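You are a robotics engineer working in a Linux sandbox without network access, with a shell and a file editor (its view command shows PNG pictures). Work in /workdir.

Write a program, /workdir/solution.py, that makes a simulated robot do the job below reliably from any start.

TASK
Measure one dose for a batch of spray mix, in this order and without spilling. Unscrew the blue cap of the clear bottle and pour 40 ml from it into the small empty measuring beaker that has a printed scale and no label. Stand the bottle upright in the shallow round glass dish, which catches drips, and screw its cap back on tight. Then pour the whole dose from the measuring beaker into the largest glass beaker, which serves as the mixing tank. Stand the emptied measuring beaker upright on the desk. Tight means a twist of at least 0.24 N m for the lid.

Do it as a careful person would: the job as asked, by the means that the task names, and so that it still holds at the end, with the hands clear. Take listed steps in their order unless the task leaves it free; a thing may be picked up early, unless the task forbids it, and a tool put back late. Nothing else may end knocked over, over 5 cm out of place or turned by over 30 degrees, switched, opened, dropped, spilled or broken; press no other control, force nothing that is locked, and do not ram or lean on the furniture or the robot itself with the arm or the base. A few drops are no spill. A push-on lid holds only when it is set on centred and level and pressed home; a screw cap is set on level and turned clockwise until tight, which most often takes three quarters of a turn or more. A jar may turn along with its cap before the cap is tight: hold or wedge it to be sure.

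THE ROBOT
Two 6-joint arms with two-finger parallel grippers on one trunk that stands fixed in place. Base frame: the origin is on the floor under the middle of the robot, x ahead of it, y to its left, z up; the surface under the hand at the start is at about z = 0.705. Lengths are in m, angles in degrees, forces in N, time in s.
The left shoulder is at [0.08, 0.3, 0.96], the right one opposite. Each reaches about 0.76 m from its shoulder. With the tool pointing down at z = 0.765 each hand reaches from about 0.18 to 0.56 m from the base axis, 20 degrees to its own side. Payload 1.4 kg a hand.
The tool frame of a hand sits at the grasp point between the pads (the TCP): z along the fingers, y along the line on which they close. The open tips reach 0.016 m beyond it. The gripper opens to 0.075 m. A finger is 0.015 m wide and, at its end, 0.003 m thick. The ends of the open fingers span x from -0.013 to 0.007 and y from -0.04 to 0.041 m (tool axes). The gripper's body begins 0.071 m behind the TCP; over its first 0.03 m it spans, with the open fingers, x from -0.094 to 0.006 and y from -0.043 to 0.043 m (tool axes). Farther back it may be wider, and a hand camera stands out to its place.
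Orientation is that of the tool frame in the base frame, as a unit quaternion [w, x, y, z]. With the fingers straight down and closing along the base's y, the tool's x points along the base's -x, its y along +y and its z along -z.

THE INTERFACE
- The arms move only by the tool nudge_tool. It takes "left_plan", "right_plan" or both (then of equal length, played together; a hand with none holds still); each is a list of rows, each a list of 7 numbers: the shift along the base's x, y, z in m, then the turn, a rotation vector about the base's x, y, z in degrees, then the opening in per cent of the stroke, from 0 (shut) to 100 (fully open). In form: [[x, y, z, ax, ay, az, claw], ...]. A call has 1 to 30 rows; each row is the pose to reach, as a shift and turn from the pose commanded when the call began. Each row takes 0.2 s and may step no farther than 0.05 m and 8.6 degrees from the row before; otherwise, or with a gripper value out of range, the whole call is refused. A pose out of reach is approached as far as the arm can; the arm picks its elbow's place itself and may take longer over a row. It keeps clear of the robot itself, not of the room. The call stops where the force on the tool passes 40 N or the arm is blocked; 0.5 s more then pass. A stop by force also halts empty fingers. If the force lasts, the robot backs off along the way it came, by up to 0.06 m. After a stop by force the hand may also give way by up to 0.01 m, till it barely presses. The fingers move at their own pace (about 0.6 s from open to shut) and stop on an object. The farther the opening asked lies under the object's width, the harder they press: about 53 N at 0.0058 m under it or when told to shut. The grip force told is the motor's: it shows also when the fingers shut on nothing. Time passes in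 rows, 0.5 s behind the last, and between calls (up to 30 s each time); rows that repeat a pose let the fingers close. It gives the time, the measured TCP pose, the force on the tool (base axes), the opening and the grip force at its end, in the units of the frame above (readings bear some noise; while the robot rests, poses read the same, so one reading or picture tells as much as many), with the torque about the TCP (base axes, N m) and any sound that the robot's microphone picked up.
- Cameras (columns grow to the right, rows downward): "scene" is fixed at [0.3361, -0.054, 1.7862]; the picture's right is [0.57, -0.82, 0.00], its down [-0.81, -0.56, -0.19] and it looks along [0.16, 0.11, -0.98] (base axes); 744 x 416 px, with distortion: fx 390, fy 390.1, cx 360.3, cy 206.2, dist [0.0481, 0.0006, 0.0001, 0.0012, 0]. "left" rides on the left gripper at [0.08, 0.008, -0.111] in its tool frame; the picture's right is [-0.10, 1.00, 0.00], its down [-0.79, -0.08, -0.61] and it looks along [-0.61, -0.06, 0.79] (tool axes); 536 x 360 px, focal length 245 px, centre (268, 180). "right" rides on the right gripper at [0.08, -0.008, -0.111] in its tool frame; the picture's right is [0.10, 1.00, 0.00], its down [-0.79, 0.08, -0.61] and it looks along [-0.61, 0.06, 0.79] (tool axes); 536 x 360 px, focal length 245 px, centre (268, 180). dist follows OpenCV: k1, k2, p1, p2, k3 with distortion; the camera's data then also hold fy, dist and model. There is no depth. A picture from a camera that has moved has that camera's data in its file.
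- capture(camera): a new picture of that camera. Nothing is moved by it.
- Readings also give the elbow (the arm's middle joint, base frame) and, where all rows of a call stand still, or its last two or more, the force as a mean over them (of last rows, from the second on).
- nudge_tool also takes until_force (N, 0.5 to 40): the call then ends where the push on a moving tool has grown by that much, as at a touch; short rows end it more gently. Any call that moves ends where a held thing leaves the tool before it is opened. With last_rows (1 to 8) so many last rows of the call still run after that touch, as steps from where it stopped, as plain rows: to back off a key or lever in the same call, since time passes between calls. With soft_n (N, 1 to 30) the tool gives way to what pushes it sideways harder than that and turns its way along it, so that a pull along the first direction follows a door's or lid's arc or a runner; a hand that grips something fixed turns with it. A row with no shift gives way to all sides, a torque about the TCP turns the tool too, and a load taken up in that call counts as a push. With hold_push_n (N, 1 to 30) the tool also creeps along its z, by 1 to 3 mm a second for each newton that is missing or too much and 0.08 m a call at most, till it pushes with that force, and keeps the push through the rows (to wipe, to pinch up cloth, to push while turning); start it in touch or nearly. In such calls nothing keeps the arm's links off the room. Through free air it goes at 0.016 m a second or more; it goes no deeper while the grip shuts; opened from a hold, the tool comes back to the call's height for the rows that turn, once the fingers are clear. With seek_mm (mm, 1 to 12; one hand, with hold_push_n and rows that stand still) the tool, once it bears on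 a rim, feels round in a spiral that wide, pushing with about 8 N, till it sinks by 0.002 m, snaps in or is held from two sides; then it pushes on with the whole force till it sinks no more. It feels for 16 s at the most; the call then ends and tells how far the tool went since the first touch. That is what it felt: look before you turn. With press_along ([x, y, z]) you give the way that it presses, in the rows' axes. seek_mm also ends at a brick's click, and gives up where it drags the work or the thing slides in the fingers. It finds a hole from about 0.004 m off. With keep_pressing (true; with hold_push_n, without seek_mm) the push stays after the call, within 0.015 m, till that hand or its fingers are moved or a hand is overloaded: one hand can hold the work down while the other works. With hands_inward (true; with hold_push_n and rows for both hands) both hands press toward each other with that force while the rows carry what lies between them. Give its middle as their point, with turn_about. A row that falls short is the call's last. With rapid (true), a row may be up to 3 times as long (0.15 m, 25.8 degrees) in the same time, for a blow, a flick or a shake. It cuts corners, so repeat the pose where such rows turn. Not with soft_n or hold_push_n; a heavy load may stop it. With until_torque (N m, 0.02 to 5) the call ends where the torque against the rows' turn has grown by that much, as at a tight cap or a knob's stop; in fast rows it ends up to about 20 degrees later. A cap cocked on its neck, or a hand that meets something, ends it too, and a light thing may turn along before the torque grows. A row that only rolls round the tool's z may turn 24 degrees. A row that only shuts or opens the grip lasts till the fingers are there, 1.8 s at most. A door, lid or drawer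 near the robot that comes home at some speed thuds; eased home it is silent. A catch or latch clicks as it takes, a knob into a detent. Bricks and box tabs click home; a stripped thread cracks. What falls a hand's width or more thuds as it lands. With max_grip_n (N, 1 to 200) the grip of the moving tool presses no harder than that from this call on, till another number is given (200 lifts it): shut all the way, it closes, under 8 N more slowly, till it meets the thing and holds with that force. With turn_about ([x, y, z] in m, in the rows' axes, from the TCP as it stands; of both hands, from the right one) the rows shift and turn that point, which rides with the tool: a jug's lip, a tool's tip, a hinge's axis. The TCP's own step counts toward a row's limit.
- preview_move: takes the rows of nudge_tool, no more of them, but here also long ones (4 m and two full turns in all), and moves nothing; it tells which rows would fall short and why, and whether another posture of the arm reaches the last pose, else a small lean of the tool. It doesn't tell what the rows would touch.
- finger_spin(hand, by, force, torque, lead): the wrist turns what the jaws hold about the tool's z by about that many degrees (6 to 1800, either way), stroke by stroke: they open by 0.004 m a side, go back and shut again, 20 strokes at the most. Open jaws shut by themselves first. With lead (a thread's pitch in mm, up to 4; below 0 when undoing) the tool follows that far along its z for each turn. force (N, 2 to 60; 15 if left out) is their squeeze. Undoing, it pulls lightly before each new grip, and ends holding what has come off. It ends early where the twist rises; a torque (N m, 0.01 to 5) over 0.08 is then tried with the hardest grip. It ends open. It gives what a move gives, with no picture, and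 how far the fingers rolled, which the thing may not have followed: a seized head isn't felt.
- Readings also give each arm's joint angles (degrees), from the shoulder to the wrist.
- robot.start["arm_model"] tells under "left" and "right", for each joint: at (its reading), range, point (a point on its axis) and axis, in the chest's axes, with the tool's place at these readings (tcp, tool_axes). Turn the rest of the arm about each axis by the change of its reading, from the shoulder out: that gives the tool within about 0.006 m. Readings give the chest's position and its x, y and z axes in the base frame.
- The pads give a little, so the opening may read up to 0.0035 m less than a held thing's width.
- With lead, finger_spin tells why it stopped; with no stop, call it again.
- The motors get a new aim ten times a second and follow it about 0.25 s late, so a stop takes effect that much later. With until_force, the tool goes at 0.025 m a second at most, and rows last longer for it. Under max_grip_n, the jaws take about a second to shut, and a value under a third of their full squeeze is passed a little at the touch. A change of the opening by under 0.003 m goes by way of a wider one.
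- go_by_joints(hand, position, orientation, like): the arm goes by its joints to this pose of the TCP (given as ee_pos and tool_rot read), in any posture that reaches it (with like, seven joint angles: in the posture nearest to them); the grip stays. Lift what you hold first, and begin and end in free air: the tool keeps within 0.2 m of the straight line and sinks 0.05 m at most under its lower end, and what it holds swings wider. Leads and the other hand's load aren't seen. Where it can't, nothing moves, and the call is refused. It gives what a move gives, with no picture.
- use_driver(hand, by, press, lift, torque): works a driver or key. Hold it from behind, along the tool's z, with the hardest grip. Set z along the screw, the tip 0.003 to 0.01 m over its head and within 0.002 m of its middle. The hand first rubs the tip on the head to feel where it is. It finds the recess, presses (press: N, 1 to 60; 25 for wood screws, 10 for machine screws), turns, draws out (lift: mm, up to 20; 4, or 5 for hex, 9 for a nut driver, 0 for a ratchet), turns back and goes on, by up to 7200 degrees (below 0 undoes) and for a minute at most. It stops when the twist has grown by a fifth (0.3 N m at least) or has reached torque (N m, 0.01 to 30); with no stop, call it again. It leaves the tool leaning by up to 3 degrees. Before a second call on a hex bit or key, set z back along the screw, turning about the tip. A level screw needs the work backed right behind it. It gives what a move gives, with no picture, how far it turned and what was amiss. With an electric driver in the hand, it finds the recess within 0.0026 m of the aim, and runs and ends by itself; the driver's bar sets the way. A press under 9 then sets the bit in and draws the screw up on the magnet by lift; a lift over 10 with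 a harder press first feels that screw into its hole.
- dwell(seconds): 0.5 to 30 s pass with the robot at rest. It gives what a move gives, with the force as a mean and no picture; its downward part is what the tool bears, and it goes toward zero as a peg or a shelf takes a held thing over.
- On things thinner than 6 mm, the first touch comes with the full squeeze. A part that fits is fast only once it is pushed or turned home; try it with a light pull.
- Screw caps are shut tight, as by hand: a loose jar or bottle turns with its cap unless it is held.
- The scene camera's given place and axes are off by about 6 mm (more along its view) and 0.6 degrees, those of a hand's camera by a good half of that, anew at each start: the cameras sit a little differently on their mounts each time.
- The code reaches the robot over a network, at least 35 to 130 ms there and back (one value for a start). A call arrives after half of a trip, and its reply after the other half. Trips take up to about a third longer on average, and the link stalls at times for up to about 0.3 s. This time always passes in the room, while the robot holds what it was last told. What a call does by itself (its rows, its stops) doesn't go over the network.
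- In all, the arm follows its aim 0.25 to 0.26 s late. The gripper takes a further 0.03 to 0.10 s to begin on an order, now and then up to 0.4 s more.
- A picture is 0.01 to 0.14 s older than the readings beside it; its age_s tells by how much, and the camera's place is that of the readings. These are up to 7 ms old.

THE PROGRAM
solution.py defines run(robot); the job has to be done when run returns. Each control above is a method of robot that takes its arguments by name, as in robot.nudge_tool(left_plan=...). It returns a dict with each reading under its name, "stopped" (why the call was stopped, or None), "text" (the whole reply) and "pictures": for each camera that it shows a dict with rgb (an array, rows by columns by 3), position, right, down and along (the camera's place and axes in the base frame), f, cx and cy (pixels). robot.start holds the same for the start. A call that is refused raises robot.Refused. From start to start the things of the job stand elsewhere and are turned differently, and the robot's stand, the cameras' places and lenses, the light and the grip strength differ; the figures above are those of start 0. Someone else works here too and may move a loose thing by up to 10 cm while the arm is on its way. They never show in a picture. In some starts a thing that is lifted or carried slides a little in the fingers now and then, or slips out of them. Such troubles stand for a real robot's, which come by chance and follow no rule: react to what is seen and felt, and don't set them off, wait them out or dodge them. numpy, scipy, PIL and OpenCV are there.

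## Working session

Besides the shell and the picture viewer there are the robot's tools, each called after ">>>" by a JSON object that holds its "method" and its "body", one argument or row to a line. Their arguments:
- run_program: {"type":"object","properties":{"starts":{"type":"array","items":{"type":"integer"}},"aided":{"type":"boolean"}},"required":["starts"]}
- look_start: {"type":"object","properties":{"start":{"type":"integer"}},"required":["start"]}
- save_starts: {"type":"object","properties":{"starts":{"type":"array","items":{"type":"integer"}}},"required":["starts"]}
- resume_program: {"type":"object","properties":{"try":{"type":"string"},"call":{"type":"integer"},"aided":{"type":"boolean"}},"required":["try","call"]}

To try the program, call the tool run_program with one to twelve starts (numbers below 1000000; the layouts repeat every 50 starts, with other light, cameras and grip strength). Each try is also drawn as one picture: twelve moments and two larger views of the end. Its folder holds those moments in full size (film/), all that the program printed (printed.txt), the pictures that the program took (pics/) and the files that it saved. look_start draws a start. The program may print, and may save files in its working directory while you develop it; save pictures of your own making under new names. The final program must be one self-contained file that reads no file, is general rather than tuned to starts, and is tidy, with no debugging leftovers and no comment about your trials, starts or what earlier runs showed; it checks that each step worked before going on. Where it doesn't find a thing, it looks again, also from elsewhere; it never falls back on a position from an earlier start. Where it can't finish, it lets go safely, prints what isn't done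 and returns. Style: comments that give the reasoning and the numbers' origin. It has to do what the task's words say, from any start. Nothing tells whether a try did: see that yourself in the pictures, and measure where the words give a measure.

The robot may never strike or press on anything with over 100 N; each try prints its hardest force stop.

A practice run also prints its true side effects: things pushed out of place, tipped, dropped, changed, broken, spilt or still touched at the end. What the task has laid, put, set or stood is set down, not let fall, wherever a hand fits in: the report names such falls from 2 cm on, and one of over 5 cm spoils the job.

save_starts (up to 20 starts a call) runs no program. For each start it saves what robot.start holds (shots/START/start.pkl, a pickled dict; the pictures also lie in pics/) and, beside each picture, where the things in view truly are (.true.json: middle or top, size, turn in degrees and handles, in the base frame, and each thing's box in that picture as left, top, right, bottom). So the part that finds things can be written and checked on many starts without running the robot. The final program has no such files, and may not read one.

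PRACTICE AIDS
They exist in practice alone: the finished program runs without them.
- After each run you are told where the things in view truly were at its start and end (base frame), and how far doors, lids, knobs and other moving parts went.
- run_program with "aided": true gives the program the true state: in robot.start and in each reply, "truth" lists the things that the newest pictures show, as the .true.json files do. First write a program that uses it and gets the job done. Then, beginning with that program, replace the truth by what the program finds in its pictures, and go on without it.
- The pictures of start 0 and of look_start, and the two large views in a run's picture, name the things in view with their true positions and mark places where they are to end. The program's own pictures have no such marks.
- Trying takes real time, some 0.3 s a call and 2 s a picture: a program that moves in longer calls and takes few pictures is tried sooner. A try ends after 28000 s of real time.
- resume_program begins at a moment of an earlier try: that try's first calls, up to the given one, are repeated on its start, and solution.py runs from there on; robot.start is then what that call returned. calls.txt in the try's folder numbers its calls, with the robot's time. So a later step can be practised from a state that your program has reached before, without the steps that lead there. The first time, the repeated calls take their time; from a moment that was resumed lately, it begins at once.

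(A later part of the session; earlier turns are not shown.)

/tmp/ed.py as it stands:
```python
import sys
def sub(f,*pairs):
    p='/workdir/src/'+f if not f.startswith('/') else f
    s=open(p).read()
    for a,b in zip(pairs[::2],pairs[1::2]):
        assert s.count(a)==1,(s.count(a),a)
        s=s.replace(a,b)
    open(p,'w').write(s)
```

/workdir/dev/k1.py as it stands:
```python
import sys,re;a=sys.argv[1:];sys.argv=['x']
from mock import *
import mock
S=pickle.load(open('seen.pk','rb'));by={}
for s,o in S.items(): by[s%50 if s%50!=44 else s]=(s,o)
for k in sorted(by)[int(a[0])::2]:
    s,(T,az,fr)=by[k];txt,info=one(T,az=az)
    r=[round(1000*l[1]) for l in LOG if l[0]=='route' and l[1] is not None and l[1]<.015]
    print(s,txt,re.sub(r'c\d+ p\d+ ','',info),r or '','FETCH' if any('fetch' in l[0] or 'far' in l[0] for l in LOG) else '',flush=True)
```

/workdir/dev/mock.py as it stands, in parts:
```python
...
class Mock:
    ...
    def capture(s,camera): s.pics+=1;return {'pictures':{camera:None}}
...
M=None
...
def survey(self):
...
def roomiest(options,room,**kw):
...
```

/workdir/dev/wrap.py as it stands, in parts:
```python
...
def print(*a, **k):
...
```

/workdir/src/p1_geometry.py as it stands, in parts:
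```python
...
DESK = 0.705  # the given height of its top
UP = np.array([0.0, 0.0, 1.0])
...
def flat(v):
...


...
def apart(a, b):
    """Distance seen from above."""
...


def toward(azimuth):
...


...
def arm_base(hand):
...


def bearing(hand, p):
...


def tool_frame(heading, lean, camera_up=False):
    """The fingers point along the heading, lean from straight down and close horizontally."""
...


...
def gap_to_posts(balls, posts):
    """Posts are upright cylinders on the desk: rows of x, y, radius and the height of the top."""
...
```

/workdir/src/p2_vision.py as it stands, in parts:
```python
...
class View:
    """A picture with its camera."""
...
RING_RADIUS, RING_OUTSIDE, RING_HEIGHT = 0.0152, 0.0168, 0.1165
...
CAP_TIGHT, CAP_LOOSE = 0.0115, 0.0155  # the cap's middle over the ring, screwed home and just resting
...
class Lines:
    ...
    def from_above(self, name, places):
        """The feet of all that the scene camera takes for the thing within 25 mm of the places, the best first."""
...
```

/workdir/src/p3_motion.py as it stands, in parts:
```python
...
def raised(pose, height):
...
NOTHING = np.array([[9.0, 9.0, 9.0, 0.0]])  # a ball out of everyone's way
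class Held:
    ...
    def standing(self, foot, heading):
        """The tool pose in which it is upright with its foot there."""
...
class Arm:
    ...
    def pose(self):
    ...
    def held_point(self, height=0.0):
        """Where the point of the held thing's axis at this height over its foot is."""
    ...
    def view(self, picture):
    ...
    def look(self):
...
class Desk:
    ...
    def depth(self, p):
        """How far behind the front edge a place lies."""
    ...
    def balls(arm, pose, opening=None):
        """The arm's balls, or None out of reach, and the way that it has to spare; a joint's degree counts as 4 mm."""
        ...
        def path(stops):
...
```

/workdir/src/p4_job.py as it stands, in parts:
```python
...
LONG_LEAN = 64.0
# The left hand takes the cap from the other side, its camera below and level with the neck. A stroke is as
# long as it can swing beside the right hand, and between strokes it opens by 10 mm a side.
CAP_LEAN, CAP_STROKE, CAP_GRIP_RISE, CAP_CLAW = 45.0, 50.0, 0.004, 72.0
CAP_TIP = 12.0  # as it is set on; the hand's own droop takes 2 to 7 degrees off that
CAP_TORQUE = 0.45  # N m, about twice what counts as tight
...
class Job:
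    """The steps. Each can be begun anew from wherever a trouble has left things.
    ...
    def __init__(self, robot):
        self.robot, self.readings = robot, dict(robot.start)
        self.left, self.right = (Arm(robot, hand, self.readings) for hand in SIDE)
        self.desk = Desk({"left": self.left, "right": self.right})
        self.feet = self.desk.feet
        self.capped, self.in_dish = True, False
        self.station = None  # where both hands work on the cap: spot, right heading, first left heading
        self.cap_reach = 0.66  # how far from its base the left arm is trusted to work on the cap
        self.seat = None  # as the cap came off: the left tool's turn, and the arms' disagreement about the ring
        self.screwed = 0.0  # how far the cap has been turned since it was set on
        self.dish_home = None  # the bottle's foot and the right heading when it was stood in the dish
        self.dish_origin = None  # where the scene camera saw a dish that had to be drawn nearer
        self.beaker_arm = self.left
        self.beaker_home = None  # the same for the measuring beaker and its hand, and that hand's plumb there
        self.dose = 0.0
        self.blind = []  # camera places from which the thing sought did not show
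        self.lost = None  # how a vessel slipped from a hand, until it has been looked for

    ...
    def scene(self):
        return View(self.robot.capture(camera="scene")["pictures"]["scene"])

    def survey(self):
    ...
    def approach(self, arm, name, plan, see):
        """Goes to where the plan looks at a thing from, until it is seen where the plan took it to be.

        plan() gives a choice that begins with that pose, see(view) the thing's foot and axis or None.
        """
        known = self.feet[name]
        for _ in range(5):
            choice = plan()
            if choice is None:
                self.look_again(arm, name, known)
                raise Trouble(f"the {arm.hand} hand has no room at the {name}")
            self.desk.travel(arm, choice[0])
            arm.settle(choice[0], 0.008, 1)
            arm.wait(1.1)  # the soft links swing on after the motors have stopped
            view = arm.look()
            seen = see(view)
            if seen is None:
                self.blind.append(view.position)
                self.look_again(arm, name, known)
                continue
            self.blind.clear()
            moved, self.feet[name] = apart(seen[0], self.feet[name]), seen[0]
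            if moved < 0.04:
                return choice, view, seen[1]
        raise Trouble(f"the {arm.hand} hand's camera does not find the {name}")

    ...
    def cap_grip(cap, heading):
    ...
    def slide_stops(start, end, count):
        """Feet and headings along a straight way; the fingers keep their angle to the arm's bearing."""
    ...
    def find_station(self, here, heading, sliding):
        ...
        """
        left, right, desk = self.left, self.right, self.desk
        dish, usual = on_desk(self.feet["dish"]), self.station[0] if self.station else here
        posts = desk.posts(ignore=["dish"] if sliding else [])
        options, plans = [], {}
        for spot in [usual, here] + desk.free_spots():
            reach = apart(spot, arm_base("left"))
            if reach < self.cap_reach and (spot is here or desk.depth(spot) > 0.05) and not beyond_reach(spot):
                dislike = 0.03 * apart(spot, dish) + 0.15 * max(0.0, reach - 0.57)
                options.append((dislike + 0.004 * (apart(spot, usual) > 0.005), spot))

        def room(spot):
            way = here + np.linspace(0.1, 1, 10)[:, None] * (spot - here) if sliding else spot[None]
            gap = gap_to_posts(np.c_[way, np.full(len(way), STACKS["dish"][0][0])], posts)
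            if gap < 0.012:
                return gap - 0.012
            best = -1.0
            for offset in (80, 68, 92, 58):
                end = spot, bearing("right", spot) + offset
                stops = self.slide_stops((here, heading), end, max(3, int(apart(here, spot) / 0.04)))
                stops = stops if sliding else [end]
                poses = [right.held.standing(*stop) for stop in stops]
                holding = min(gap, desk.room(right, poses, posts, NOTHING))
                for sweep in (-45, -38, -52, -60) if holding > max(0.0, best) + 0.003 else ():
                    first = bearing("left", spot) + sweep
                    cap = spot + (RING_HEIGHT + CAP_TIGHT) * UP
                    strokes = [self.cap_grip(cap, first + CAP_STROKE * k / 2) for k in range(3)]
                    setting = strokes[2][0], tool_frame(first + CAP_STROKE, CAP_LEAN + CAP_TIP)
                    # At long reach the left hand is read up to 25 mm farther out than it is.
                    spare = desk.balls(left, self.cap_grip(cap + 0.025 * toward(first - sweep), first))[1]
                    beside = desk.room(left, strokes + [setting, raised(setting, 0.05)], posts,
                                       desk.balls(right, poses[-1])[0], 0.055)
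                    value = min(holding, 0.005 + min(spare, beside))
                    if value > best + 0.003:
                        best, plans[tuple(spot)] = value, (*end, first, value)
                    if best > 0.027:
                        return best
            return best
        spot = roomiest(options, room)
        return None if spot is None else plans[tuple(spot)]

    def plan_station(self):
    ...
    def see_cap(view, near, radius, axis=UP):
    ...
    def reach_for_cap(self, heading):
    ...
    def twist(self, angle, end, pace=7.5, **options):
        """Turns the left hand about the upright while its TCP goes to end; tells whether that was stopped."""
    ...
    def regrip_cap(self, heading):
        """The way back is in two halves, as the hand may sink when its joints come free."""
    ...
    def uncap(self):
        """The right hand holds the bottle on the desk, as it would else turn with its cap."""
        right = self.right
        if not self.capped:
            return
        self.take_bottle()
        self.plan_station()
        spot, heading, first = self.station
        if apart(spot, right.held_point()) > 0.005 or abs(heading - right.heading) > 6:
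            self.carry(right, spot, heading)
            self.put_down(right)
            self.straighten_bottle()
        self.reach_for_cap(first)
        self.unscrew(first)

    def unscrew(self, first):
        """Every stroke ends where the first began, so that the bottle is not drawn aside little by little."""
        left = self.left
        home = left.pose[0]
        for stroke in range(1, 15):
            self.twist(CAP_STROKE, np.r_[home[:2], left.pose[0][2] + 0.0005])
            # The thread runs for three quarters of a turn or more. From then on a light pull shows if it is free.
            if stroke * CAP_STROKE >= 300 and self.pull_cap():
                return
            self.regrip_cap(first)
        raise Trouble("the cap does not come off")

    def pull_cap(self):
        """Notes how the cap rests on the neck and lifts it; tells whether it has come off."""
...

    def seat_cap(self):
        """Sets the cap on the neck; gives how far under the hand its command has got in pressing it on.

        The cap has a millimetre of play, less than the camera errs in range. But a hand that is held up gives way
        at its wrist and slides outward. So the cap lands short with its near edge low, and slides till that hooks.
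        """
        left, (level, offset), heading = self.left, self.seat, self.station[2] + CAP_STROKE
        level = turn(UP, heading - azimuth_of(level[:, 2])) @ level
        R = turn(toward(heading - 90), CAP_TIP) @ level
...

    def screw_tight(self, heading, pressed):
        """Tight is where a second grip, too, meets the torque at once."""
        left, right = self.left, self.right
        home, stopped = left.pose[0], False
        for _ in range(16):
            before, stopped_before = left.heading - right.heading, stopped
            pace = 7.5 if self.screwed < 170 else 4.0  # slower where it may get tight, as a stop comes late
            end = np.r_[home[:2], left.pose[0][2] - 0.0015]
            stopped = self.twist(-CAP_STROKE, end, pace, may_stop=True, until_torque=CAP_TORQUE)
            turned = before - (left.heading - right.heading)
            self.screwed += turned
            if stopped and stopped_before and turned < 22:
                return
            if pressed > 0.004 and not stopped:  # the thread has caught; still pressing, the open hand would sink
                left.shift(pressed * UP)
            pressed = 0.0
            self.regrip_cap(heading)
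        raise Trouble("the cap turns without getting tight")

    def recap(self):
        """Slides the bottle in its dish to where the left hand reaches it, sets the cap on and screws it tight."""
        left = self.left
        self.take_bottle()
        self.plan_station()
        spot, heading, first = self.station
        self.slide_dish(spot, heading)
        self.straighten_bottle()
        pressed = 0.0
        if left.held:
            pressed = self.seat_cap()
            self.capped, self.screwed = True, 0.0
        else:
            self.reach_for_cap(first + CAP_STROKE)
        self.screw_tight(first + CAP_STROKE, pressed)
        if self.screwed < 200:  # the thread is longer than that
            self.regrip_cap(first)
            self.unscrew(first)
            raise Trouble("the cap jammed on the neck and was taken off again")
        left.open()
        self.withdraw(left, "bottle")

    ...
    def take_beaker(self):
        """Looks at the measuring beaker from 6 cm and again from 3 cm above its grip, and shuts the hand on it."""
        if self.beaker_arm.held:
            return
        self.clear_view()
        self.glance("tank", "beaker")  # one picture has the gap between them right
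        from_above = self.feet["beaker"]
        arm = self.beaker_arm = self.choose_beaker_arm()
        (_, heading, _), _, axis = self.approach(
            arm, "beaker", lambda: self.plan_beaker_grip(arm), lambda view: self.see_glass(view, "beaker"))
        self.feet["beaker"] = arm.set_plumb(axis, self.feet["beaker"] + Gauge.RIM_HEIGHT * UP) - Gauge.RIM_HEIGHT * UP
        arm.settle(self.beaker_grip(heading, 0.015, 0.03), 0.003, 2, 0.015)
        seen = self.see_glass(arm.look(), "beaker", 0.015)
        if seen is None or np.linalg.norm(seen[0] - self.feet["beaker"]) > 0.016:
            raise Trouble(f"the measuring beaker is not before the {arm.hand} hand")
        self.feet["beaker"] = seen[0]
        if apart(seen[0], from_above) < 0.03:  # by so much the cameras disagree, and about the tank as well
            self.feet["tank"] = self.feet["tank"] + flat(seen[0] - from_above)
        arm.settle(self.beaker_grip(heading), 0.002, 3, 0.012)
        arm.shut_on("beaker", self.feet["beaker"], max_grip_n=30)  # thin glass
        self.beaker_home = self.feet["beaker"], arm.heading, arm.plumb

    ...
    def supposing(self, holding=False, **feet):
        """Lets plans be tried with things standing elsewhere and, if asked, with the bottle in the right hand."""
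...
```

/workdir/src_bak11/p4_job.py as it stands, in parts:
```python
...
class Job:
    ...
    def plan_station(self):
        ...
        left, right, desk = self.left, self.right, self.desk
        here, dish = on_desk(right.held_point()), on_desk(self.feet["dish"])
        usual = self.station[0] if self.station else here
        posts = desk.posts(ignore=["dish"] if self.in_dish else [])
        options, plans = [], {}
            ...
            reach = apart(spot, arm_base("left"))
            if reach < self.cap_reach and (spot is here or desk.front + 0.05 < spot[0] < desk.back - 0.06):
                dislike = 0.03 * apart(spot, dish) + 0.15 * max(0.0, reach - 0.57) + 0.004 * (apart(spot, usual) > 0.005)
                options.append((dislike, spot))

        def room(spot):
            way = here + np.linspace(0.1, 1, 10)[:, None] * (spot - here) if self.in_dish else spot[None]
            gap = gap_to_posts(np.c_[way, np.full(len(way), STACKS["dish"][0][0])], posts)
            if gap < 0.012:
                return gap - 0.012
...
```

```bash
cd /workdir; sed -n 1,75p src/p2_vision.py; grep -n "CAP_STROKE\|station\[" src/*.py; sed -n 262,278p src/p4_job.py; cat dev/mock.py | head -150
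```

```text
# ------------------------------------------------------------------------------------------------ vision

class View:
    """A picture with its camera."""

    def __init__(self, picture, position=None, axes=None):
        self.rgb = np.asarray(picture["rgb"]).astype(np.float32)
        self.position = np.array(picture["position"], float) if position is None else position
        self.axes = square_up([picture["right"], picture["down"], picture["along"]]) if axes is None else axes
        self.f = float(picture["f"])
        self.K = np.array([[self.f, 0, picture["cx"]], [0, picture.get("fy", self.f), picture["cy"]], [0, 0, 1.0]])
        self.dist = np.array(picture.get("dist", np.zeros(5)), float)

    def pixels(self, points):
        c = (np.asarray(points, float) - self.position) @ self.axes.T
        x, y = (c[..., k] / np.maximum(c[..., 2], 1e-3) for k in (0, 1))
        k1, k2, p1, p2, k3 = self.dist
        r2 = np.minimum(x * x + y * y, 4.0)
        grow = 1 + r2 * (k1 + r2 * (k2 + r2 * k3))
        x, y = x * grow + 2 * p1 * x * y + p2 * (r2 + 2 * x * x), y * grow + p1 * (r2 + 2 * y * y) + 2 * p2 * x * y
        return np.stack([x * self.K[0, 0] + self.K[0, 2], y * self.K[1, 1] + self.K[1, 2]], -1) - 0.5

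    def ray(self, pixel):
        x, y = cv2.undistortPoints(np.array([[pixel]], float) + 0.5, self.K, self.dist)[0, 0]
        return unit(np.array([x, y, 1.0]) @ self.axes)

    def at_height(self, pixel, z):
        ray = self.ray(pixel)
        return self.position + ray * (z - self.position[2]) / min(ray[2], -1e-3)

    def scale(self, point):
        """Pixels per metre at this point."""
        return self.f / max((point - self.position) @ self.axes[2], 0.03)

    def behind(self, centre, axis, radius, half_height):
        """A mask of what a cylinder covers in the picture, with two pixels to spare."""
        corners = self.pixels(np.vstack([circle(centre + z * axis, axis, radius) for z in (-half_height, half_height)]))
        hull = cv2.convexHull(np.round(corners).astype(np.int32))
        mask = cv2.fillConvexPoly(np.zeros(self.rgb.shape[:2], np.uint8), hull, 1)
        return cv2.dilate(mask, np.ones((5, 5))) > 0

    def circle(self, centre, axis, radius, count=48):
        """The pixels of a circle and their outward normals."""
        px = self.pixels(circle(centre, axis, radius, count))
        return px, outward(px)


def outward(loop):
    """The outward normals of a closed loop of pixels."""
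    along = np.roll(loop, -1, 0) - np.roll(loop, 1, 0)
    normal = np.c_[along[:, 1], -along[:, 0]] / (np.linalg.norm(along, axis=1, keepdims=True) + 1e-9)
    return normal * np.sign(((loop - loop.mean(0)) * normal).sum())


def square_up(axes):
    u, _, vt = np.linalg.svd(np.array(axes, float))
    return u @ vt


def sample(image, px):
    return map_coordinates(image, [px[..., 1], px[..., 0]], order=1)


def grid(reach, step):
    return np.mgrid[-reach:reach + step / 2:step, -reach:reach + step / 2:step].reshape(2, -1).T


def leaning(angles):
    """The upright direction, turned about x and y."""
    return from_rotvec([angles[0], angles[1], 0]) @ UP


# The hand cameras as given: place and axes in the tool frame, and the lens.
CAMERA_PLACE = {hand: np.array([0.08, -0.008 * side, -0.111]) for hand, side in SIDE.items()}
src/p4_job.py:13:CAP_LEAN, CAP_STROKE, CAP_GRIP_RISE, CAP_CLAW = 45.0, 50.0, 0.004, 72.0
src/p4_job.py:335:        dish, usual = on_desk(self.feet["dish"]), self.station[0] if self.station else here
src/p4_job.py:359:                    strokes = [self.cap_grip(cap, first + CAP_STROKE * k / 2) for k in range(3)]
src/p4_job.py:360:                    setting = strokes[2][0], tool_frame(first + CAP_STROKE, CAP_LEAN + CAP_TIP)
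src/p4_job.py:379:        self.station = station[:3]
src/p4_job.py:398:                self.cap_reach = apart(self.station[0], arm_base("left")) - 0.03
src/p4_job.py:448:            self.twist(CAP_STROKE, np.r_[home[:2], left.pose[0][2] + 0.0005])
src/p4_job.py:450:            if stroke * CAP_STROKE >= 300 and self.pull_cap():
src/p4_job.py:481:        left, (level, offset), heading = self.left, self.seat, self.station[2] + CAP_STROKE
src/p4_job.py:534:            stopped = self.twist(-CAP_STROKE, end, pace, may_stop=True, until_torque=CAP_TORQUE)
src/p4_job.py:558:            self.reach_for_cap(first + CAP_STROKE)
src/p4_job.py:559:        self.screw_tight(first + CAP_STROKE, pressed)
src/p4_job.py:631:        self.leave_dish(self.station[0], self.dish_home[0])
src/p4_job.py:902:            return min(pour[-1], station[-1] + 0.012, max(map(self.beaker_room, (self.left, self.right))))
        if right.held:
            return

        def plan():
            posts, other = self.desk.posts(ignore=["bottle"]), self.desk.other_arm(right)
            options = [(dislike + self.stale(self.bottle_grip(h, 0.2)), h)
                       for dislike, h in self.bottle_headings(self.feet["bottle"])]
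            heading = roomiest(options, lambda h: self.desk.room(
                right, [self.bottle_grip(h, z) for z in (BOTTLE_GRIP_HEIGHT, 0.13, 0.2)], posts, other, STROKE))
            return None if heading is None else (self.bottle_grip(heading, 0.2), heading)
        (_, heading), view, _ = self.approach(right, "bottle", plan, self.see_bottle)
        neck = self.feet["bottle"] + RING_HEIGHT * UP
        self.feet["bottle"] = right.set_plumb(Lines(view).bottle_axis(neck), neck) - RING_HEIGHT * UP
        self.grip_bottle(self.bottle_grip, heading, (0.135, 0.105, BOTTLE_GRIP_HEIGHT))
        self.check_bottle_in_hand(standing=True)

    def grip_bottle(self, grip, heading, heights):
"""Kinematic mock: checks planning and flow for all layouts, with perfect vision."""
import sys,pickle,time,traceback
import numpy as np
for _f in ('p1_geometry','p2_vision','p3_motion','p3b_dose','p4_job'): exec(compile(open('/workdir/src/%s.py'%_f).read(),_f,'exec'))
N=dict(beaker="one hundred millilitre beaker", dish="petri dish", tank="large beaker",bottle="working methanol bottle")
LAY=pickle.load(open('/workdir/dev/lay.pk','rb'))
class Mock:
    class Refused(Exception): pass
    def __init__(s,T):
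        s.T={k:v.copy() for k,v in T.items()};s.t=0;s.calls=0;s.pics=0;s.minspare=99;s.vol=0;s.low={}
        s.cmd={h:(np.array([.4,-.3*sd,.885]),tool_frame(0,0)) for h,sd in SIDE.items()};s.at=dict(s.cmd);s.op={h:.075 for h in SIDE};s.hold={h:None for h in SIDE}
        s.twist=0;s.capfree=False;s.start=s.reply();s.start['pictures']={h:None for h in SIDE}
    def reply(s,stopped=None):
        r=dict(stopped=stopped,time=s.t,text='')
        for h in SIDE:
            x,y,z,w=Rotation.from_matrix(s.at[h][1]).as_quat();r[h+'_ee_pos']=list(s.at[h][0]);r[h+'_tool_rot']=[w,x,y,z];r[h+'_opening']=s.op[h]
        return r
    def capture(s,camera): s.pics+=1;return {'pictures':{camera:None}}
    def ring(s):
        if s.hold['right']: p,R=s.at['right'];return p+R@(s.hold['right'][1]+RING_HEIGHT*s.hold['right'][2])
        return s.T['bottle']+RING_HEIGHT*UP
    def nudge_tool(s,**kw):
        s.calls+=1;stop=None
        for h in SIDE:
            rows=kw.get(h+'_plan')
            if not rows: continue
            assert len(rows)<=30;p0,R0=prev=s.cmd[h]
            for r in rows:
                pose=(p0+r[:3],from_rotvec(r[3:6])@R0)
                assert strides(prev,pose,.05,8.6)<=1,('row too long',r)
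                q=joints_for(h,*pose);sp=-99 if q is None else np.min([q-JOINT_LOW,JOINT_HIGH-q]);s.minspare=min(s.minspare,sp)
                if h=='left' and s.hold[h] and s.hold[h][0]=='cap' and not s.capfree:
                    s.twist+=rotvec(pose[1]@prev[1].T)[2]
                    if s.twist<0 and 'until_torque' in kw: s.twist=0;stop='torque';pose=prev;break
                prev=pose;s.t+=.2
            s.cmd[h]=prev;p,R=prev;p=p.copy()
            if h=='left' and s.capfree and s.job.in_dish and (s.ring()+CAP_LOOSE*UP-p-R@s.hold[h][1])[2]>0: p=p+(s.ring()+CAP_LOOSE*UP-p-R@s.hold[h][1]);s.cmd[h]=(p,R);s.capfree=False
            elif s.hold[h] and s.hold[h][0]=='cap' and s.twist>290 and rows[-1][2]>.02: s.capfree=True
            if s.hold[h] and s.hold[h][0]!='cap':
                f=p+R@s.hold[h][1];fl=DESK+(.004 if apart(f,s.T['dish'])<.012 or s.job.in_dish and s.hold[h][0]=='bottle' else 0);p[2]+=max(0,fl-f[2]);s.T[s.hold[h][0]]=p+R@s.hold[h][1]
                if s.job.in_dish and s.hold[h][0]=='bottle': s.T['dish']=on_desk(f)
            if c0:=(rows[-1][6]==0 and not s.hold[h] and abs(R[2,1])>.5):
                p[2]=max(p[2],DESK+.014)
                if len(rows)>12 and p[2]<DESK+.02: s.T['dish']=s.T['dish']+flat(p-s.at[h][0])
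                s.at[h]=(p,R);s.op[h]=0;continue
            s.at[h]=(p,R);c=rows[-1][6]
            if c>0: s.hold[h]=None;s.op[h]=.075*c/100
            elif not s.hold[h]:
                s.t+=.8
                n='bottle' if h=='right' and apart(p,s.T['bottle'])<.02 else 'cap' if apart(p,s.T['bottle'])<.02 else 'beaker'
                s.op[h]=WIDTHS[n]-.002;s.hold[h]=(n,(s.T.get(n,s.ring()+CAP_LOOSE*UP)-p)@R,UP@R)
            if h=='right' and s.hold[h] and s.hold[h][0]=='bottle': D=max(1e-6,8*(angle_between(R@s.hold[h][2],UP)-86.5)-s.vol);s.vol+=D-(D**-.5+.12)**-2
        s.t+=.5
        return s.reply(stop)
M=None
class FV:
    def __init__(s,pic,position=None,axes=None): s.position=position
    def behind(s,*a): return False
class FL:
    def __init__(s,v,h=None): pass
    def bottle_axis(s,*a): return UP
    def find(s,name,near,r): name=name.split()[0]; return (.6 if apart(near,M.T[name])<r+.01 else 0),M.T[name].copy(),UP
    def refine(s,name,f,a): return (.6 if apart(f,M.T[name])<.01 else 0),M.T[name].copy(),UP
class FG(Gauge):
    faintness=0.1
    def __init__(s,v,rim,axis): s.rim,s.axis=rim,axis
    def volume(s): return M.vol if M.vol>8 and not (M.job.beaker_home and M.job.in_dish) else None
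View,Lines,Gauge=FV,FL,FG
camera_place=lambda h,p: CAMERA_PLACE[h]
fit_cap=lambda v,near,r: M.ring()+CAP_TIGHT*UP
fit_ring=lambda v,near,r,axis=UP,cap=None: (M.ring(),axis)
cap_from_side=lambda v,near,r,ax=UP: M.at['left'][0]+M.at['left'][1]@M.hold['left'][1] if M.hold['left'] else M.ring()+CAP_LOOSE*UP
def survey(self):
    for arm in (self.left,self.right): arm.follow([arm.aside])
    self.feet.update({k:v.copy() for k,v in M.T0.items()});d=self.desk;d.axes=turn(UP,getattr(M,'az',0)).T[:2]
    inward,leftward=d.axes@np.transpose(list(self.feet.values()));b=M.T0['beaker']@d.axes[0]
    d.back=max(b+.15,inward.max()+.075);d.wall=min(Desk.WALL_Y,leftward.min()-.28);d.front=b-.15
Job.survey=survey
def ffa(self,view,name,near=None): self.feet[name]=M.T[name].copy()
Job.find_from_above=ffa;Job.sightings=lambda s,v,name,near=None: [] if near is None else [M.T[name].copy()]
_init=Job.__init__
def init(self,r): _init(self,r);r.job=self
Job.__init__=init
_roomiest=roomiest;LOG=[]
def roomiest(options,room,**kw):
    t=time.time();o=_roomiest(options,room,**kw);who=sys._getframe(1).f_code.co_qualname.replace('Job.','').replace('.<locals>','').replace('Desk.','')
    LOG.append((who,None if o is None else room(o),time.time()-t,o));return o
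def one(T0,T=None,verbose=False,az=0):
    global M
    M=Mock(T or T0);M.T0=T0;M.az=az;LOG.clear();import io,contextlib;out=io.StringIO();t=time.time()
    with contextlib.redirect_stdout(out):
        try: run(M)
        except Exception: print(traceback.format_exc()[-700:])
    worst={}
    for w,r,dt,o in LOG:
        if r is not None and not w.endswith('.room'): worst[w]=min(worst.get(w,1),r)
    st=M.job.station
    txt=out.getvalue().replace('The job is done.','').replace('The measuring beaker holds ','').replace('\n',' ')
    dv=[o for w,r,dt,o in LOG if w=='stand_in_dish.plan' and o is not None and not np.isscalar(o)]
    if dv: txt+=' dv%.2f'%apart(dv[0][0],T0['dish'])
    if M.job.beaker_arm.hand=='right': txt+=' RIGHT'
    return txt,'t%.0f c%d p%d cpu%.0f spare%.0f'%(M.t,M.calls,M.pics,time.time()-t,M.minspare)+(' W(%.2f,%.2f) drag%.2f'%(*st[0][:2],apart(st[0],T0['dish'])) if st else '')+' '+' '.join('%s:%.0f'%(w,r*1000) for w,r in worst.items() if r<.02)
def layout(s): return {k:on_desk(LAY[s][n]['centre']) for k,n in N.items()}
if __name__=='__main__':
    for s in map(int,sys.argv[1:]) if sys.argv[1:] else range(20): print(s,*one(layout(s)),flush=True)
```

```bash
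cd /workdir; cat > /tmp/e1.py <<'EOF'
from ed import sub
sub('p4_job.py',
'''# The left hand takes the cap from the other side, its camera below and level with the neck. A stroke is as
# long as it can swing beside the right hand, and between strokes it opens by 10 mm a side.
CAP_LEAN, CAP_STROKE, CAP_GRIP_RISE, CAP_CLAW = 45.0, 50.0, 0.004, 72.0
''',
'''# The left hand takes the cap from the other side, its camera below and level with the neck. A stroke is as
# long as it can swing beside the right hand's camera, and between strokes it opens by 10 mm a side.
CAP_LEAN, CAP_STROKES, CAP_GRIP_RISE, CAP_CLAW = 45.0, (50.0, 32.0), 0.004, 72.0
''',
'''        self.station = None  # where both hands work on the cap: spot, right heading, first left heading
''',
'''        self.scene_error = None  # how far the hands find things from where the scene camera has them
        self.station = None  # where both hands work on the cap: spot, right heading, the left headings of a stroke
''',
'''        return View(self.robot.capture(camera="scene")["pictures"]["scene"])
''',
'''        view = View(self.robot.capture(camera="scene")["pictures"]["scene"])
        if self.scene_error is not None:
            view.position += self.scene_error
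        return view

    def learn_scene_error(self, error):
        """The scene camera is off by up to 25 mm, alike for all things. More than that means a thing was moved."""
        self.scene_error = error = flat(error) * (np.linalg.norm(flat(error)) < 0.033)
        self.feet.update({name: foot + error for name, foot in self.feet.items()})
        self.desk.front += self.desk.axes[0] @ error
        self.desk.back += self.desk.axes[0] @ error
        if self.dish_origin is not None:
            self.dish_origin = self.dish_origin + error
''',
'''            moved, self.feet[name] = apart(seen[0], self.feet[name]), seen[0]
            if moved < 0.04:
''',
'''            moved = apart(seen[0], self.feet[name])
            if self.scene_error is None:
                self.learn_scene_error(seen[0] - self.feet[name])
            self.feet[name] = seen[0]
            if moved < 0.04:
''',
'''                dislike = 0.03 * apart(spot, dish) + 0.15 * max(0.0, reach - 0.57)
                options.append((dislike + 0.004 * (apart(spot, usual) > 0.005), spot))

        def room(spot):
''',
'''                dislike = 0.03 * apart(spot, dish) + 0.15 * max(0.0, reach - 0.57) + 0.004 * (apart(spot, usual) > 0.005)
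                options += [(dislike + 0.0004 * (CAP_STROKES[0] - stroke), (*spot, stroke)) for stroke in CAP_STROKES]

        def room(option):
            spot, stroke = np.array(option[:3]), option[3]
''',
'''                    strokes = [self.cap_grip(cap, first + CAP_STROKE * k / 2) for k in range(3)]
                    setting = strokes[2][0], tool_frame(first + CAP_STROKE, CAP_LEAN + CAP_TIP)
''',
'''                    grips = [self.cap_grip(cap, first + stroke * k / 2) for k in range(3)]
                    setting = grips[2][0], tool_frame(first + stroke, CAP_LEAN + CAP_TIP)
''',
'''                    beside = desk.room(left, strokes + [setting,''','''                    beside = desk.room(left, grips + [setting,''',
'''                        best, plans[tuple(spot)] = value, (*end, first, value)
''','''                        best, plans[option] = value, (*end, (first, first + stroke), value)
''',
'''        spot = roomiest(options, room)
        return None if spot is None else plans[tuple(spot)]
''','''        return plans.get(roomiest(options, room))
''',
'''        for _ in range(5):
            cap = self.see_cap(left.look(), cap, 0.045)
            goal = self.cap_grip(cap, heading)
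            miss = np.linalg.norm(goal[0] - left.pose[0])
            if miss < 0.003:
''','''        for within in (0.003, 0.003, 0.004, 0.006, 0.006):  # joints that stick and slip may get no nearer
            cap = self.see_cap(left.look(), cap, 0.045)
            goal = self.cap_grip(cap, heading)
            miss = np.linalg.norm(goal[0] - left.pose[0])
            if miss < within:
''',
'''        spot, heading, first = self.station
        if apart(spot, right.held_point())''','''        spot, heading, (first, last) = self.station
        if apart(spot, right.held_point())''',
'''        self.unscrew(first)

    def unscrew(self, first):
''','''        self.unscrew(first, last)

    def unscrew(self, first, last):
''',
'''        for stroke in range(1, 15):
            self.twist(CAP_STROKE, np.r_[home[:2], left.pose[0][2] + 0.0005])
''','''        for turned in np.arange(last - first, 720, last - first):
            self.twist(last - first, np.r_[home[:2], left.pose[0][2] + 0.0005])
''',
'''            if stroke * CAP_STROKE >= 300 and self.pull_cap():''','''            if turned > 295 and self.pull_cap():''',
'''    def seat_cap(self):''','''    def seat_cap(self, heading):''',
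'''        left, (level, offset), heading = self.left, self.seat, self.station[2] + CAP_STROKE
''','''        left, (level, offset) = self.left, self.seat
''',
'''    def screw_tight(self, heading, pressed):''','''    def screw_tight(self, first, last, pressed):''',
'''        for _ in range(16):
            before, stopped_before''','''        for _ in range(int(800 / (last - first))):
            before, stopped_before''',
'''self.twist(-CAP_STROKE, end, pace,''','''self.twist(first - last, end, pace,''',
'''            pressed = 0.0
            self.regrip_cap(heading)
''','''            pressed = 0.0
            self.regrip_cap(last)
''',
'''        spot, heading, first = self.station
        self.slide_dish''','''        spot, heading, (first, last) = self.station
        self.slide_dish''',
'''self.seat_cap()''','''self.seat_cap(last)''',
'''            self.reach_for_cap(first + CAP_STROKE)
        self.screw_tight(first + CAP_STROKE, pressed)
''','''            self.reach_for_cap(last)
        self.screw_tight(first, last, pressed)
''',
'''            self.unscrew(first)
            raise''','''            self.unscrew(first, last)
            raise''',
'''        from_above = self.feet["beaker"]
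        arm = self.beaker_arm''','''        from_above = dict(self.feet)
        arm = self.beaker_arm''',
'''        if apart(seen[0], from_above) < 0.03:  # by so much the cameras disagree, and about the tank as well
            self.feet["tank"] = self.feet["tank"] + flat(seen[0] - from_above)
''','''        if apart(seen[0], from_above["beaker"]) < 0.03:  # by so much the cameras disagree, and about the tank as well
            self.feet["tank"] = from_above["tank"] + flat(seen[0] - from_above["beaker"])
''')
EOF
PYTHONPATH=/tmp python3 /tmp/e1.py; awk 'length>120{print FILENAME": "FNR}' src/*.py; cat dev/mk.sh; grep -n "station" dev/*.py | grep -v clean_ | head
```

```text
src/p4_job.py: 357
#!/bin/bash
# mk.sh [folder call] : dev build;  extra patches in dev/extra.py
cd /workdir
cat src/p1_*.py src/p2_*.py src/p3_*.py src/p3b_*.py src/p4_*.py > solution.py
[ -n "$1" ] && echo "REPLAY = ('$1', $2)" >> solution.py
[ -f dev/extra.py ] && cat dev/extra.py >> solution.py
cat dev/wrap.py >> solution.py
python -c "compile(open('solution.py').read(),'s','exec')"
dev/c8.py:6:    st=re.findall(r'plan_station (\S+) (\S+) (\S+)',L)
dev/e10.py:4:    T=synth(s); a,b=one(T); print(s,b[:150]); print(mock.M.job.station, mock.M.job.desk.front, mock.M.job.desk.back)
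dev/e10.py:6:        if not w.endswith('.room'): print('  ',w,r if r is None else round(r*1000), np.round(o,3) if w=='plan_station' else '',end=';')
dev/e11.py:5:    if who=='Job.plan_station':
dev/i1.py:16:  print('     ',*['%4.0f'%(1000*x) for x in xs],'  pour | station')
dev/i1.py:23:        j.feet['beaker']=P(9,9);j.station=None;j.desk.free_spots=lambda:[s];LOG.clear()
dev/i1.py:24:        try: j.plan_station();row2.append('%4.0f'%(1000*LOG[-1][1]))
dev/j5.py:8:        p=j.plan_pour();s=p and j.find_station(dish,bearing('right',dish)+68,True)
dev/k3.py:9:        pr('left',np.round(job.left.pose[0],3),round(job.left.heading),{k:np.round(v[:2],3) for k,v in self.feet.items()},job.station)
dev/k9.py:14:            pour=job.plan_pour();st=pour and job.find_station(dish,bearing('right',dish)+68,True)
```

```bash
cd /workdir; cat > /tmp/e2.py <<'EOF'
from ed import sub
sub('p4_job.py',
'''                dislike = 0.03 * apart(spot, dish) + 0.15 * max(0.0, reach - 0.57) + 0.004 * (apart(spot, usual) > 0.005)
''','''                dislike = 0.03 * apart(spot, dish) + 0.15 * max(0.0, reach - 0.57)
                dislike += 0.004 * (apart(spot, usual) > 0.005)
''')
EOF
PYTHONPATH=/tmp python3 /tmp/e2.py; grep -n "station" dev/wrap.py; sed -i 's/def __init__(s,pic,position=None,axes=None): s.position=position/def __init__(s,pic,position=None,axes=None): s.position=np.zeros(3) if position is None else position/' dev/mock.py; sed -i "s/ W(%.2f,%.2f) drag%.2f'%(\*st\[0\]\[:2\],/ S%d W(%.2f,%.2f) drag%.2f'%(round(st[2][1]-st[2][0]),*st[0][:2],/" dev/mock.py; cd dev; nproc; (timeout 500 python k1.py 0 > /tmp/k1a.txt 2>&1 &  timeout 500 python k1.py 1 > /tmp/k1b.txt 2>&1 & wait); cat /tmp/k1a.txt /tmp/k1b.txt | cut -c1-220
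```

```text
84:_spy(Job, "plan_station", lambda o, j: "%s %.0f %.0f" % (_f(j.station[0][:2]), *j.station[1:]))
2
151 39.9 ml.   dv0.17 t295 cpu6 spare15 S50 W(0.32,-0.20) drag0.21 find_station:19 plan_emptying:18  
153 39.9 ml.   dv0.17 t299 cpu5 spare8 S50 W(0.36,-0.14) drag0.27 find_station:19 plan_emptying:18  
105 39.9 ml.   dv0.17 t295 cpu5 spare4 S50 W(0.42,-0.12) drag0.22 plan_pour:17 find_station:18 plan_emptying:18 take_bottle.plan:19  
157 39.9 ml.   dv0.14 t295 cpu5 spare7 S50 W(0.38,-0.15) drag0.17 plan_emptying:18  
159 39.9 ml.   dv0.17 t295 cpu5 spare5 S50 W(0.40,-0.16) drag0.20 plan_pour:16 find_station:18 plan_beaker_grip:17 plan_emptying:16 withdraw:17 choose_beaker_arm:17  
111 39.9 ml.   dv0.17 t300 cpu4 spare11 S50 W(0.36,-0.16) drag0.20 find_station:18 plan_emptying:18  
163 39.9 ml.   dv0.17 t288 cpu5 spare8 S50 W(0.40,-0.14) drag0.12 find_station:19 plan_emptying:18  
166 39.9 ml.   dv0.17 t294 cpu6 spare3 S50 W(0.40,-0.05) drag0.21 plan_pour:11 find_station:18 plan_emptying:11 choose_beaker_arm:16  
118 39.9 ml.   dv0.17 t303 cpu5 spare10 S50 W(0.36,-0.16) drag0.30 find_station:18 plan_emptying:7  
20 39.9 ml.   dv0.17 t289 cpu5 spare2 S50 W(0.44,-0.10) drag0.08 plan_pour:9 plan_emptying:18  
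22 39.9 ml.   dv0.17 t288 cpu4 spare14 S50 W(0.36,-0.14) drag0.11 plan_pour:19 find_station:17 plan_emptying:10  
24 39.9 ml.   dv0.14 t292 cpu8 spare7 S50 W(0.34,-0.10) drag0.20 find_station:19 plan_emptying:18  
26 39.9 ml.   dv0.17 t294 cpu5 spare5 S50 W(0.40,-0.14) drag0.18 find_station:19 plan_emptying:18  
28 39.9 ml.   dv0.11 t290 cpu7 spare14 S50 W(0.30,-0.19) drag0.19 plan_emptying:18  
30 39.9 ml.   dv0.17 t288 cpu5 spare10 S50 W(0.36,-0.16) drag0.20 find_station:18 plan_emptying:18  
32 39.9 ml.   dv0.17 t290 cpu8 spare5 S50 W(0.38,-0.12) drag0.16 plan_pour:16 find_station:18 plan_emptying:7  
34 39.9 ml.   dv0.17 t285 cpu8 spare7 S50 W(0.36,-0.19) drag0.12 plan_pour:13 find_station:19 plan_emptying:5  
36 39.9 ml.   dv0.17 t295 cpu5 spare13 S50 W(0.40,-0.14) drag0.25 find_station:19 plan_emptying:7  
38 39.9 ml.   dv0.17 t285 cpu4 spare8 S50 W(0.40,-0.14) drag0.12 find_station:19 plan_emptying:18  
40 39.9 ml.   dv0.17 t294 cpu6 spare19 S50 W(0.32,-0.20) drag0.20 find_station:19 plan_emptying:7 take_bottle.plan:18  
42 39.9 ml.   dv0.17 t296 cpu5 spare17 S50 W(0.35,-0.13) drag0.23 plan_emptying:18  
44 39.9 ml.   dv0.33 t401 cpu43 spare11 S50 W(0.52,-0.04) drag0.28 plan_pour:4 find_station:8 plan_beaker_grip:6 plan_emptying:18 fetch_beaker:12 route:9 fetch_dish:11 [9, 15] FETCH
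46 39.9 ml.   dv0.17 t287 cpu4 spare4 S50 W(0.42,-0.10) drag0.19 plan_pour:17 find_station:20 plan_emptying:18 take_bottle.plan:18  
48 39.9 ml.   dv0.17 t292 cpu4 spare4 S50 W(0.42,-0.12) drag0.23 plan_pour:17 find_station:18 plan_emptying:18  
94 39.9 ml.   dv0.34 t404 cpu31 spare5 S50 W(0.52,-0.02) drag0.28 plan_pour:4 find_station:9 plan_beaker_grip:6 plan_emptying:18 fetch_beaker:11 route:13 fetch_dish:7 [13, 15] FETCH
52 39.9 ml.   dv0.17 t289 cpu6 spare10 S50 W(0.40,-0.14) drag0.14 find_station:19 plan_beaker_grip:13 plan_emptying:14 choose_beaker_arm:13  
104 39.9 ml.   dv0.17 t294 cpu6 spare13 S50 W(0.40,-0.14) drag0.19 find_station:19 plan_emptying:18 take_bottle.plan:18  
106 39.9 ml.   dv0.17 t298 cpu6 spare18 S50 W(0.38,-0.14) drag0.24 plan_emptying:18  
158 39.9 ml.   dv0.14 t293 cpu10 spare7 S50 W(0.40,-0.14) drag0.18 find_station:19 plan_emptying:18  
110 39.9 ml.   dv0.17 t292 cpu5 spare11 S50 W(0.40,-0.14) drag0.17 find_station:19 plan_emptying:18  
162 39.9 ml.   dv0.17 t291 cpu5 spare5 S50 W(0.40,-0.14) drag0.15 plan_pour:18 find_station:19 plan_emptying:18  
14 39.9 ml.   dv0.17 t286 cpu4 spare19 S50 W(0.32,-0.10) drag0.10 find_station:14 plan_emptying:7  
167 39.9 ml.   dv0.17 t285 cpu6 spare7 S50 W(0.44,-0.10) drag0.06 plan_emptying:18  
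119 39.9 ml.   dv0.17 t295 cpu6 spare14 S50 W(0.40,-0.14) drag0.25 find_station:19 plan_emptying:18  
271 39.9 ml.   dv0.17 t286 cpu5 spare9 S50 W(0.38,-0.12) drag0.14 find_station:18 plan_emptying:7  
73 39.9 ml.   dv0.17 t290 cpu6 spare3 S50 W(0.40,-0.14) drag0.19 plan_pour:10 find_station:19 plan_emptying:18  
25 39.9 ml.   dv0.17 t295 cpu5 spare18 S50 W(0.40,-0.14) drag0.18 find_station:19 plan_emptying:18  
77 39.9 ml.   dv0.17 t293 cpu8 spare7 S50 W(0.40,-0.12) drag0.13 plan_beaker_grip:17 plan_emptying:14 choose_beaker_arm:17  
79 39.9 ml.   dv0.17 t287 cpu4 spare9 S50 W(0.40,-0.12) drag0.10 plan_emptying:18 route:20  
131 39.9 ml.   dv0.17 RIGHT t297 cpu6 spare7 S50 W(0.40,-0.14) drag0.17 plan_pour:12 find_station:19 plan_emptying:7 route:19 choose_beaker_arm:12  
33 39.9 ml.   dv0.17 t291 cpu4 spare18 S50 W(0.40,-0.14) drag0.18 find_station:19 plan_emptying:18  
35 39.9 ml.   dv0.17 t291 cpu5 spare6 S50 W(0.40,-0.14) drag0.20 plan_pour:17 find_station:19 plan_emptying:7  
37 39.9 ml.   dv0.17 t286 cpu5 spare6 S50 W(0.41,-0.10) drag0.15 find_station:17 plan_emptying:18  
39 39.9 ml.   dv0.17 t285 cpu6 spare7 S50 W(0.37,-0.07) drag0.19 plan_emptying:18  
41 39.9 ml.   dv0.17 t284 cpu3 spare17 S50 W(0.40,-0.14) drag0.14 find_station:19 plan_emptying:7 route:20  
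43 39.9 ml.   dv0.17 t292 cpu4 spare5 S50 W(0.42,-0.12) drag0.20 plan_pour:20 find_station:18 plan_emptying:18  
45 39.9 ml.   dv0.17 t284 cpu7 spare7 S50 W(0.43,-0.11) drag0.00 plan_emptying:5  
47 39.9 ml.   dv0.17 t292 cpu5 spare16 S50 W(0.40,-0.16) drag0.13 plan_pour:19 find_station:18 plan_emptying:15  
49 39.9 ml.   dv0.17 t290 cpu7 spare5 S50 W(0.38,-0.14) drag0.16 plan_emptying:18  
```

```bash
cd /workdir/dev; cat > /tmp/st.py <<'EOF'
import sys;sys.path.insert(0,'/workdir/dev');sys.argv=['x']
from mock import *
import mock
P=lambda x,y: np.array([x/1000,y/1000,DESK])
T=dict(bottle=P(671,-349),beaker=P(280,200),dish=P(590,-195),tank=P(406,-10))
mock.M=Mock(T);mock.M.T0=dict(T,beaker=P(615,-120));mock.M.az=45
j=Job(mock.M);j.survey();j.feet.update(T);d=j.desk
print(d.front,d.back)
with j.supposing(holding=True):
  here=j.feet['dish'];heading=bearing('right',here)+68
  posts=d.posts(ignore=['dish'])
  for spot in (P(520,-40),P(520,-20),P(500,-80),P(520,-80),P(500,-100),P(480,-120),P(540,-60),P(540,0),P(440,-140)):
    print(np.round(spot[:2],2),'reach %.3f depth %.3f'%(apart(spot,arm_base('left')),d.depth(spot)),'gap',round(1000*gap_to_posts(np.r_[spot,.044][None],posts)))
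    for off in (80,68,92):
      end=spot,bearing('right',spot)+off
      poses=[j.right.held.standing(*s) for s in j.slide_stops((here,heading),end,4)]
      h=d.room(j.right,poses,posts,NOTHING);out=''
      if h>0:
       for sw in (-45,-38,-52,-60):
        first=bearing('left',spot)+sw;cap=spot+(RING_HEIGHT+CAP_TIGHT)*UP
        spare=d.balls(j.left,j.cap_grip(cap+0.025*toward(first-sw),first))[1]
        out+=' |%d sp%3.0f'%(sw,1000*spare)
        for stroke in (50,32):
          g=[j.cap_grip(cap,first+stroke*k/2) for k in range(3)];s=g[2][0],tool_frame(first+stroke,57)
          out+=' %3.0f/%3.0f'%(1000*d.room(j.left,g+[s,raised(s,.05)],posts,NOTHING,.055),1000*d.room(j.left,g+[s,raised(s,.05)],posts[:1],d.balls(j.right,poses[-1])[0],.055))
      print('   ',off,'hold %3.0f'%(1000*h),out)
EOF
python /tmp/st.py
```

```text
0.2000178566873411 0.5000178566873411
[ 0.52 -0.04] reach 0.572 depth 0.139 gap 26
    80 hold -100 
    68 hold  23  |-45 sp 18 -15/ -0  21/  8 |-38 sp 25 -21/ -5   7/  5 |-52 sp 10  -1/  4  24/ 10 |-60 sp-100  13/  7  13/ 13
    92 hold -100 
[ 0.52 -0.02] reach 0.560 depth 0.154 gap 22
    80 hold -100 
    68 hold  19  |-45 sp 25   1/ -0  27/  8 |-38 sp 31 -12/ -5  23/  5 |-52 sp 17  15/  4  26/ 10 |-60 sp  6  20/  7  20/ 14
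    92 hold -100 
[ 0.5  -0.08] reach 0.581 depth 0.097 gap 25
    80 hold  17  |-45 sp 13 -21/  6 -14/ 13 |-38 sp 20 -21/  4 -21/ 10 |-52 sp  5 -21/  9  -0/ 16 |-60 sp-100 -20/  8   8/  8
    68 hold  28  |-45 sp 13 -21/  1 -14/  8 |-38 sp 20 -21/ -4 -21/  6 |-52 sp  5 -21/  5  -0/ 11 |-60 sp-100 -20/  7   8/  8
    92 hold -100 
[ 0.52 -0.08] reach 0.597 depth 0.111 gap 42
    80 hold   9  |-45 sp  5 -21/  5  -9/ 12 |-38 sp 12 -21/  2 -21/  9 |-52 sp-100 -21/  8   7/ 11 |-60 sp-100 -100/-100 -100/-100
    68 hold  30  |-45 sp  5 -21/ -1  -9/  7 |-38 sp 12 -21/ -6 -21/  5 |-52 sp-100 -21/  3   7/ 10 |-60 sp-100 -100/-100 -100/-100
    92 hold -100 
[ 0.5 -0.1] reach 0.595 depth 0.083 gap 38
    80 hold  22  |-45 sp  6 -21/  6 -21/ 13 |-38 sp 13 -21/  3 -21/ 10 |-52 sp-100 -21/  8 -14/ 12 |-60 sp-100 -100/-100 -100/-100
    68 hold  33  |-45 sp  6 -21/  0 -21/  8 |-38 sp 13 -21/ -5 -21/  6 |-52 sp-100 -21/  4 -14/ 11 |-60 sp-100 -100/-100 -100/-100
    92 hold -100 
[ 0.48 -0.12] reach 0.594 depth 0.055 gap 41
    80 hold  28  |-45 sp  7 -21/  6 -21/ 13 |-38 sp 13 -19/  4 -21/ 10 |-52 sp-100 -21/  9 -21/ 12 |-60 sp-100 -100/-100 -100/-100
    68 hold  36  |-45 sp  7 -21/  1 -21/  8 |-38 sp 13 -19/ -4 -21/  6 |-52 sp-100 -21/  5 -21/ 11 |-60 sp-100 -100/-100 -100/-100
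    92 hold   6  |-45 sp  7 -21/ 11 -21/ 19 |-38 sp 13 -19/  8 -21/ 16 |-52 sp-100 -21/ 12 -21/ 12 |-60 sp-100 -100/-100 -100/-100
[ 0.54 -0.06] reach 0.600 depth 0.139 gap 51
    80 hold -100 
    68 hold  26  |-45 sp -0 -21/ -2  12/  7 |-38 sp 10 -21/ -7  -5/  5 |-52 sp-100 -15/  3   9/  9 |-60 sp-100 -100/-100 -100/-100
    92 hold -100 
[0.54 0.  ] reach 0.566 depth 0.182 gap 42
    80 hold -100 
    68 hold  12  |-45 sp 22  15/ -2  35/  7 |-38 sp 28  -1/ -7  37/  5 |-52 sp 14  27/  3  27/ 10 |-60 sp -1  17/  6  17/ 13
    92 hold -100 
[ 0.44 -0.14] reach 0.581 depth 0.012 gap 42
    80 hold  33  |-45 sp 13   0/  8 -21/ 15 |-38 sp 20   9/  5 -21/ 12 |-52 sp  5 -16/ 10 -21/ 18 |-60 sp-100 -21/  8 -21/  8
    68 hold  41  |-45 sp 13   0/  3 -21/ 10 |-38 sp 20   9/ -1 -21/  7 |-52 sp  5 -16/  6 -21/ 13 |-60 sp-100 -21/  8 -21/  8
    92 hold  25  |-45 sp 13   0/ 12 -21/ 20 |-38 sp 20   9/ 10 -21/ 17 |-52 sp  5 -16/ 15 -21/ 19 |-60 sp-100 -21/  8 -21/  8
```

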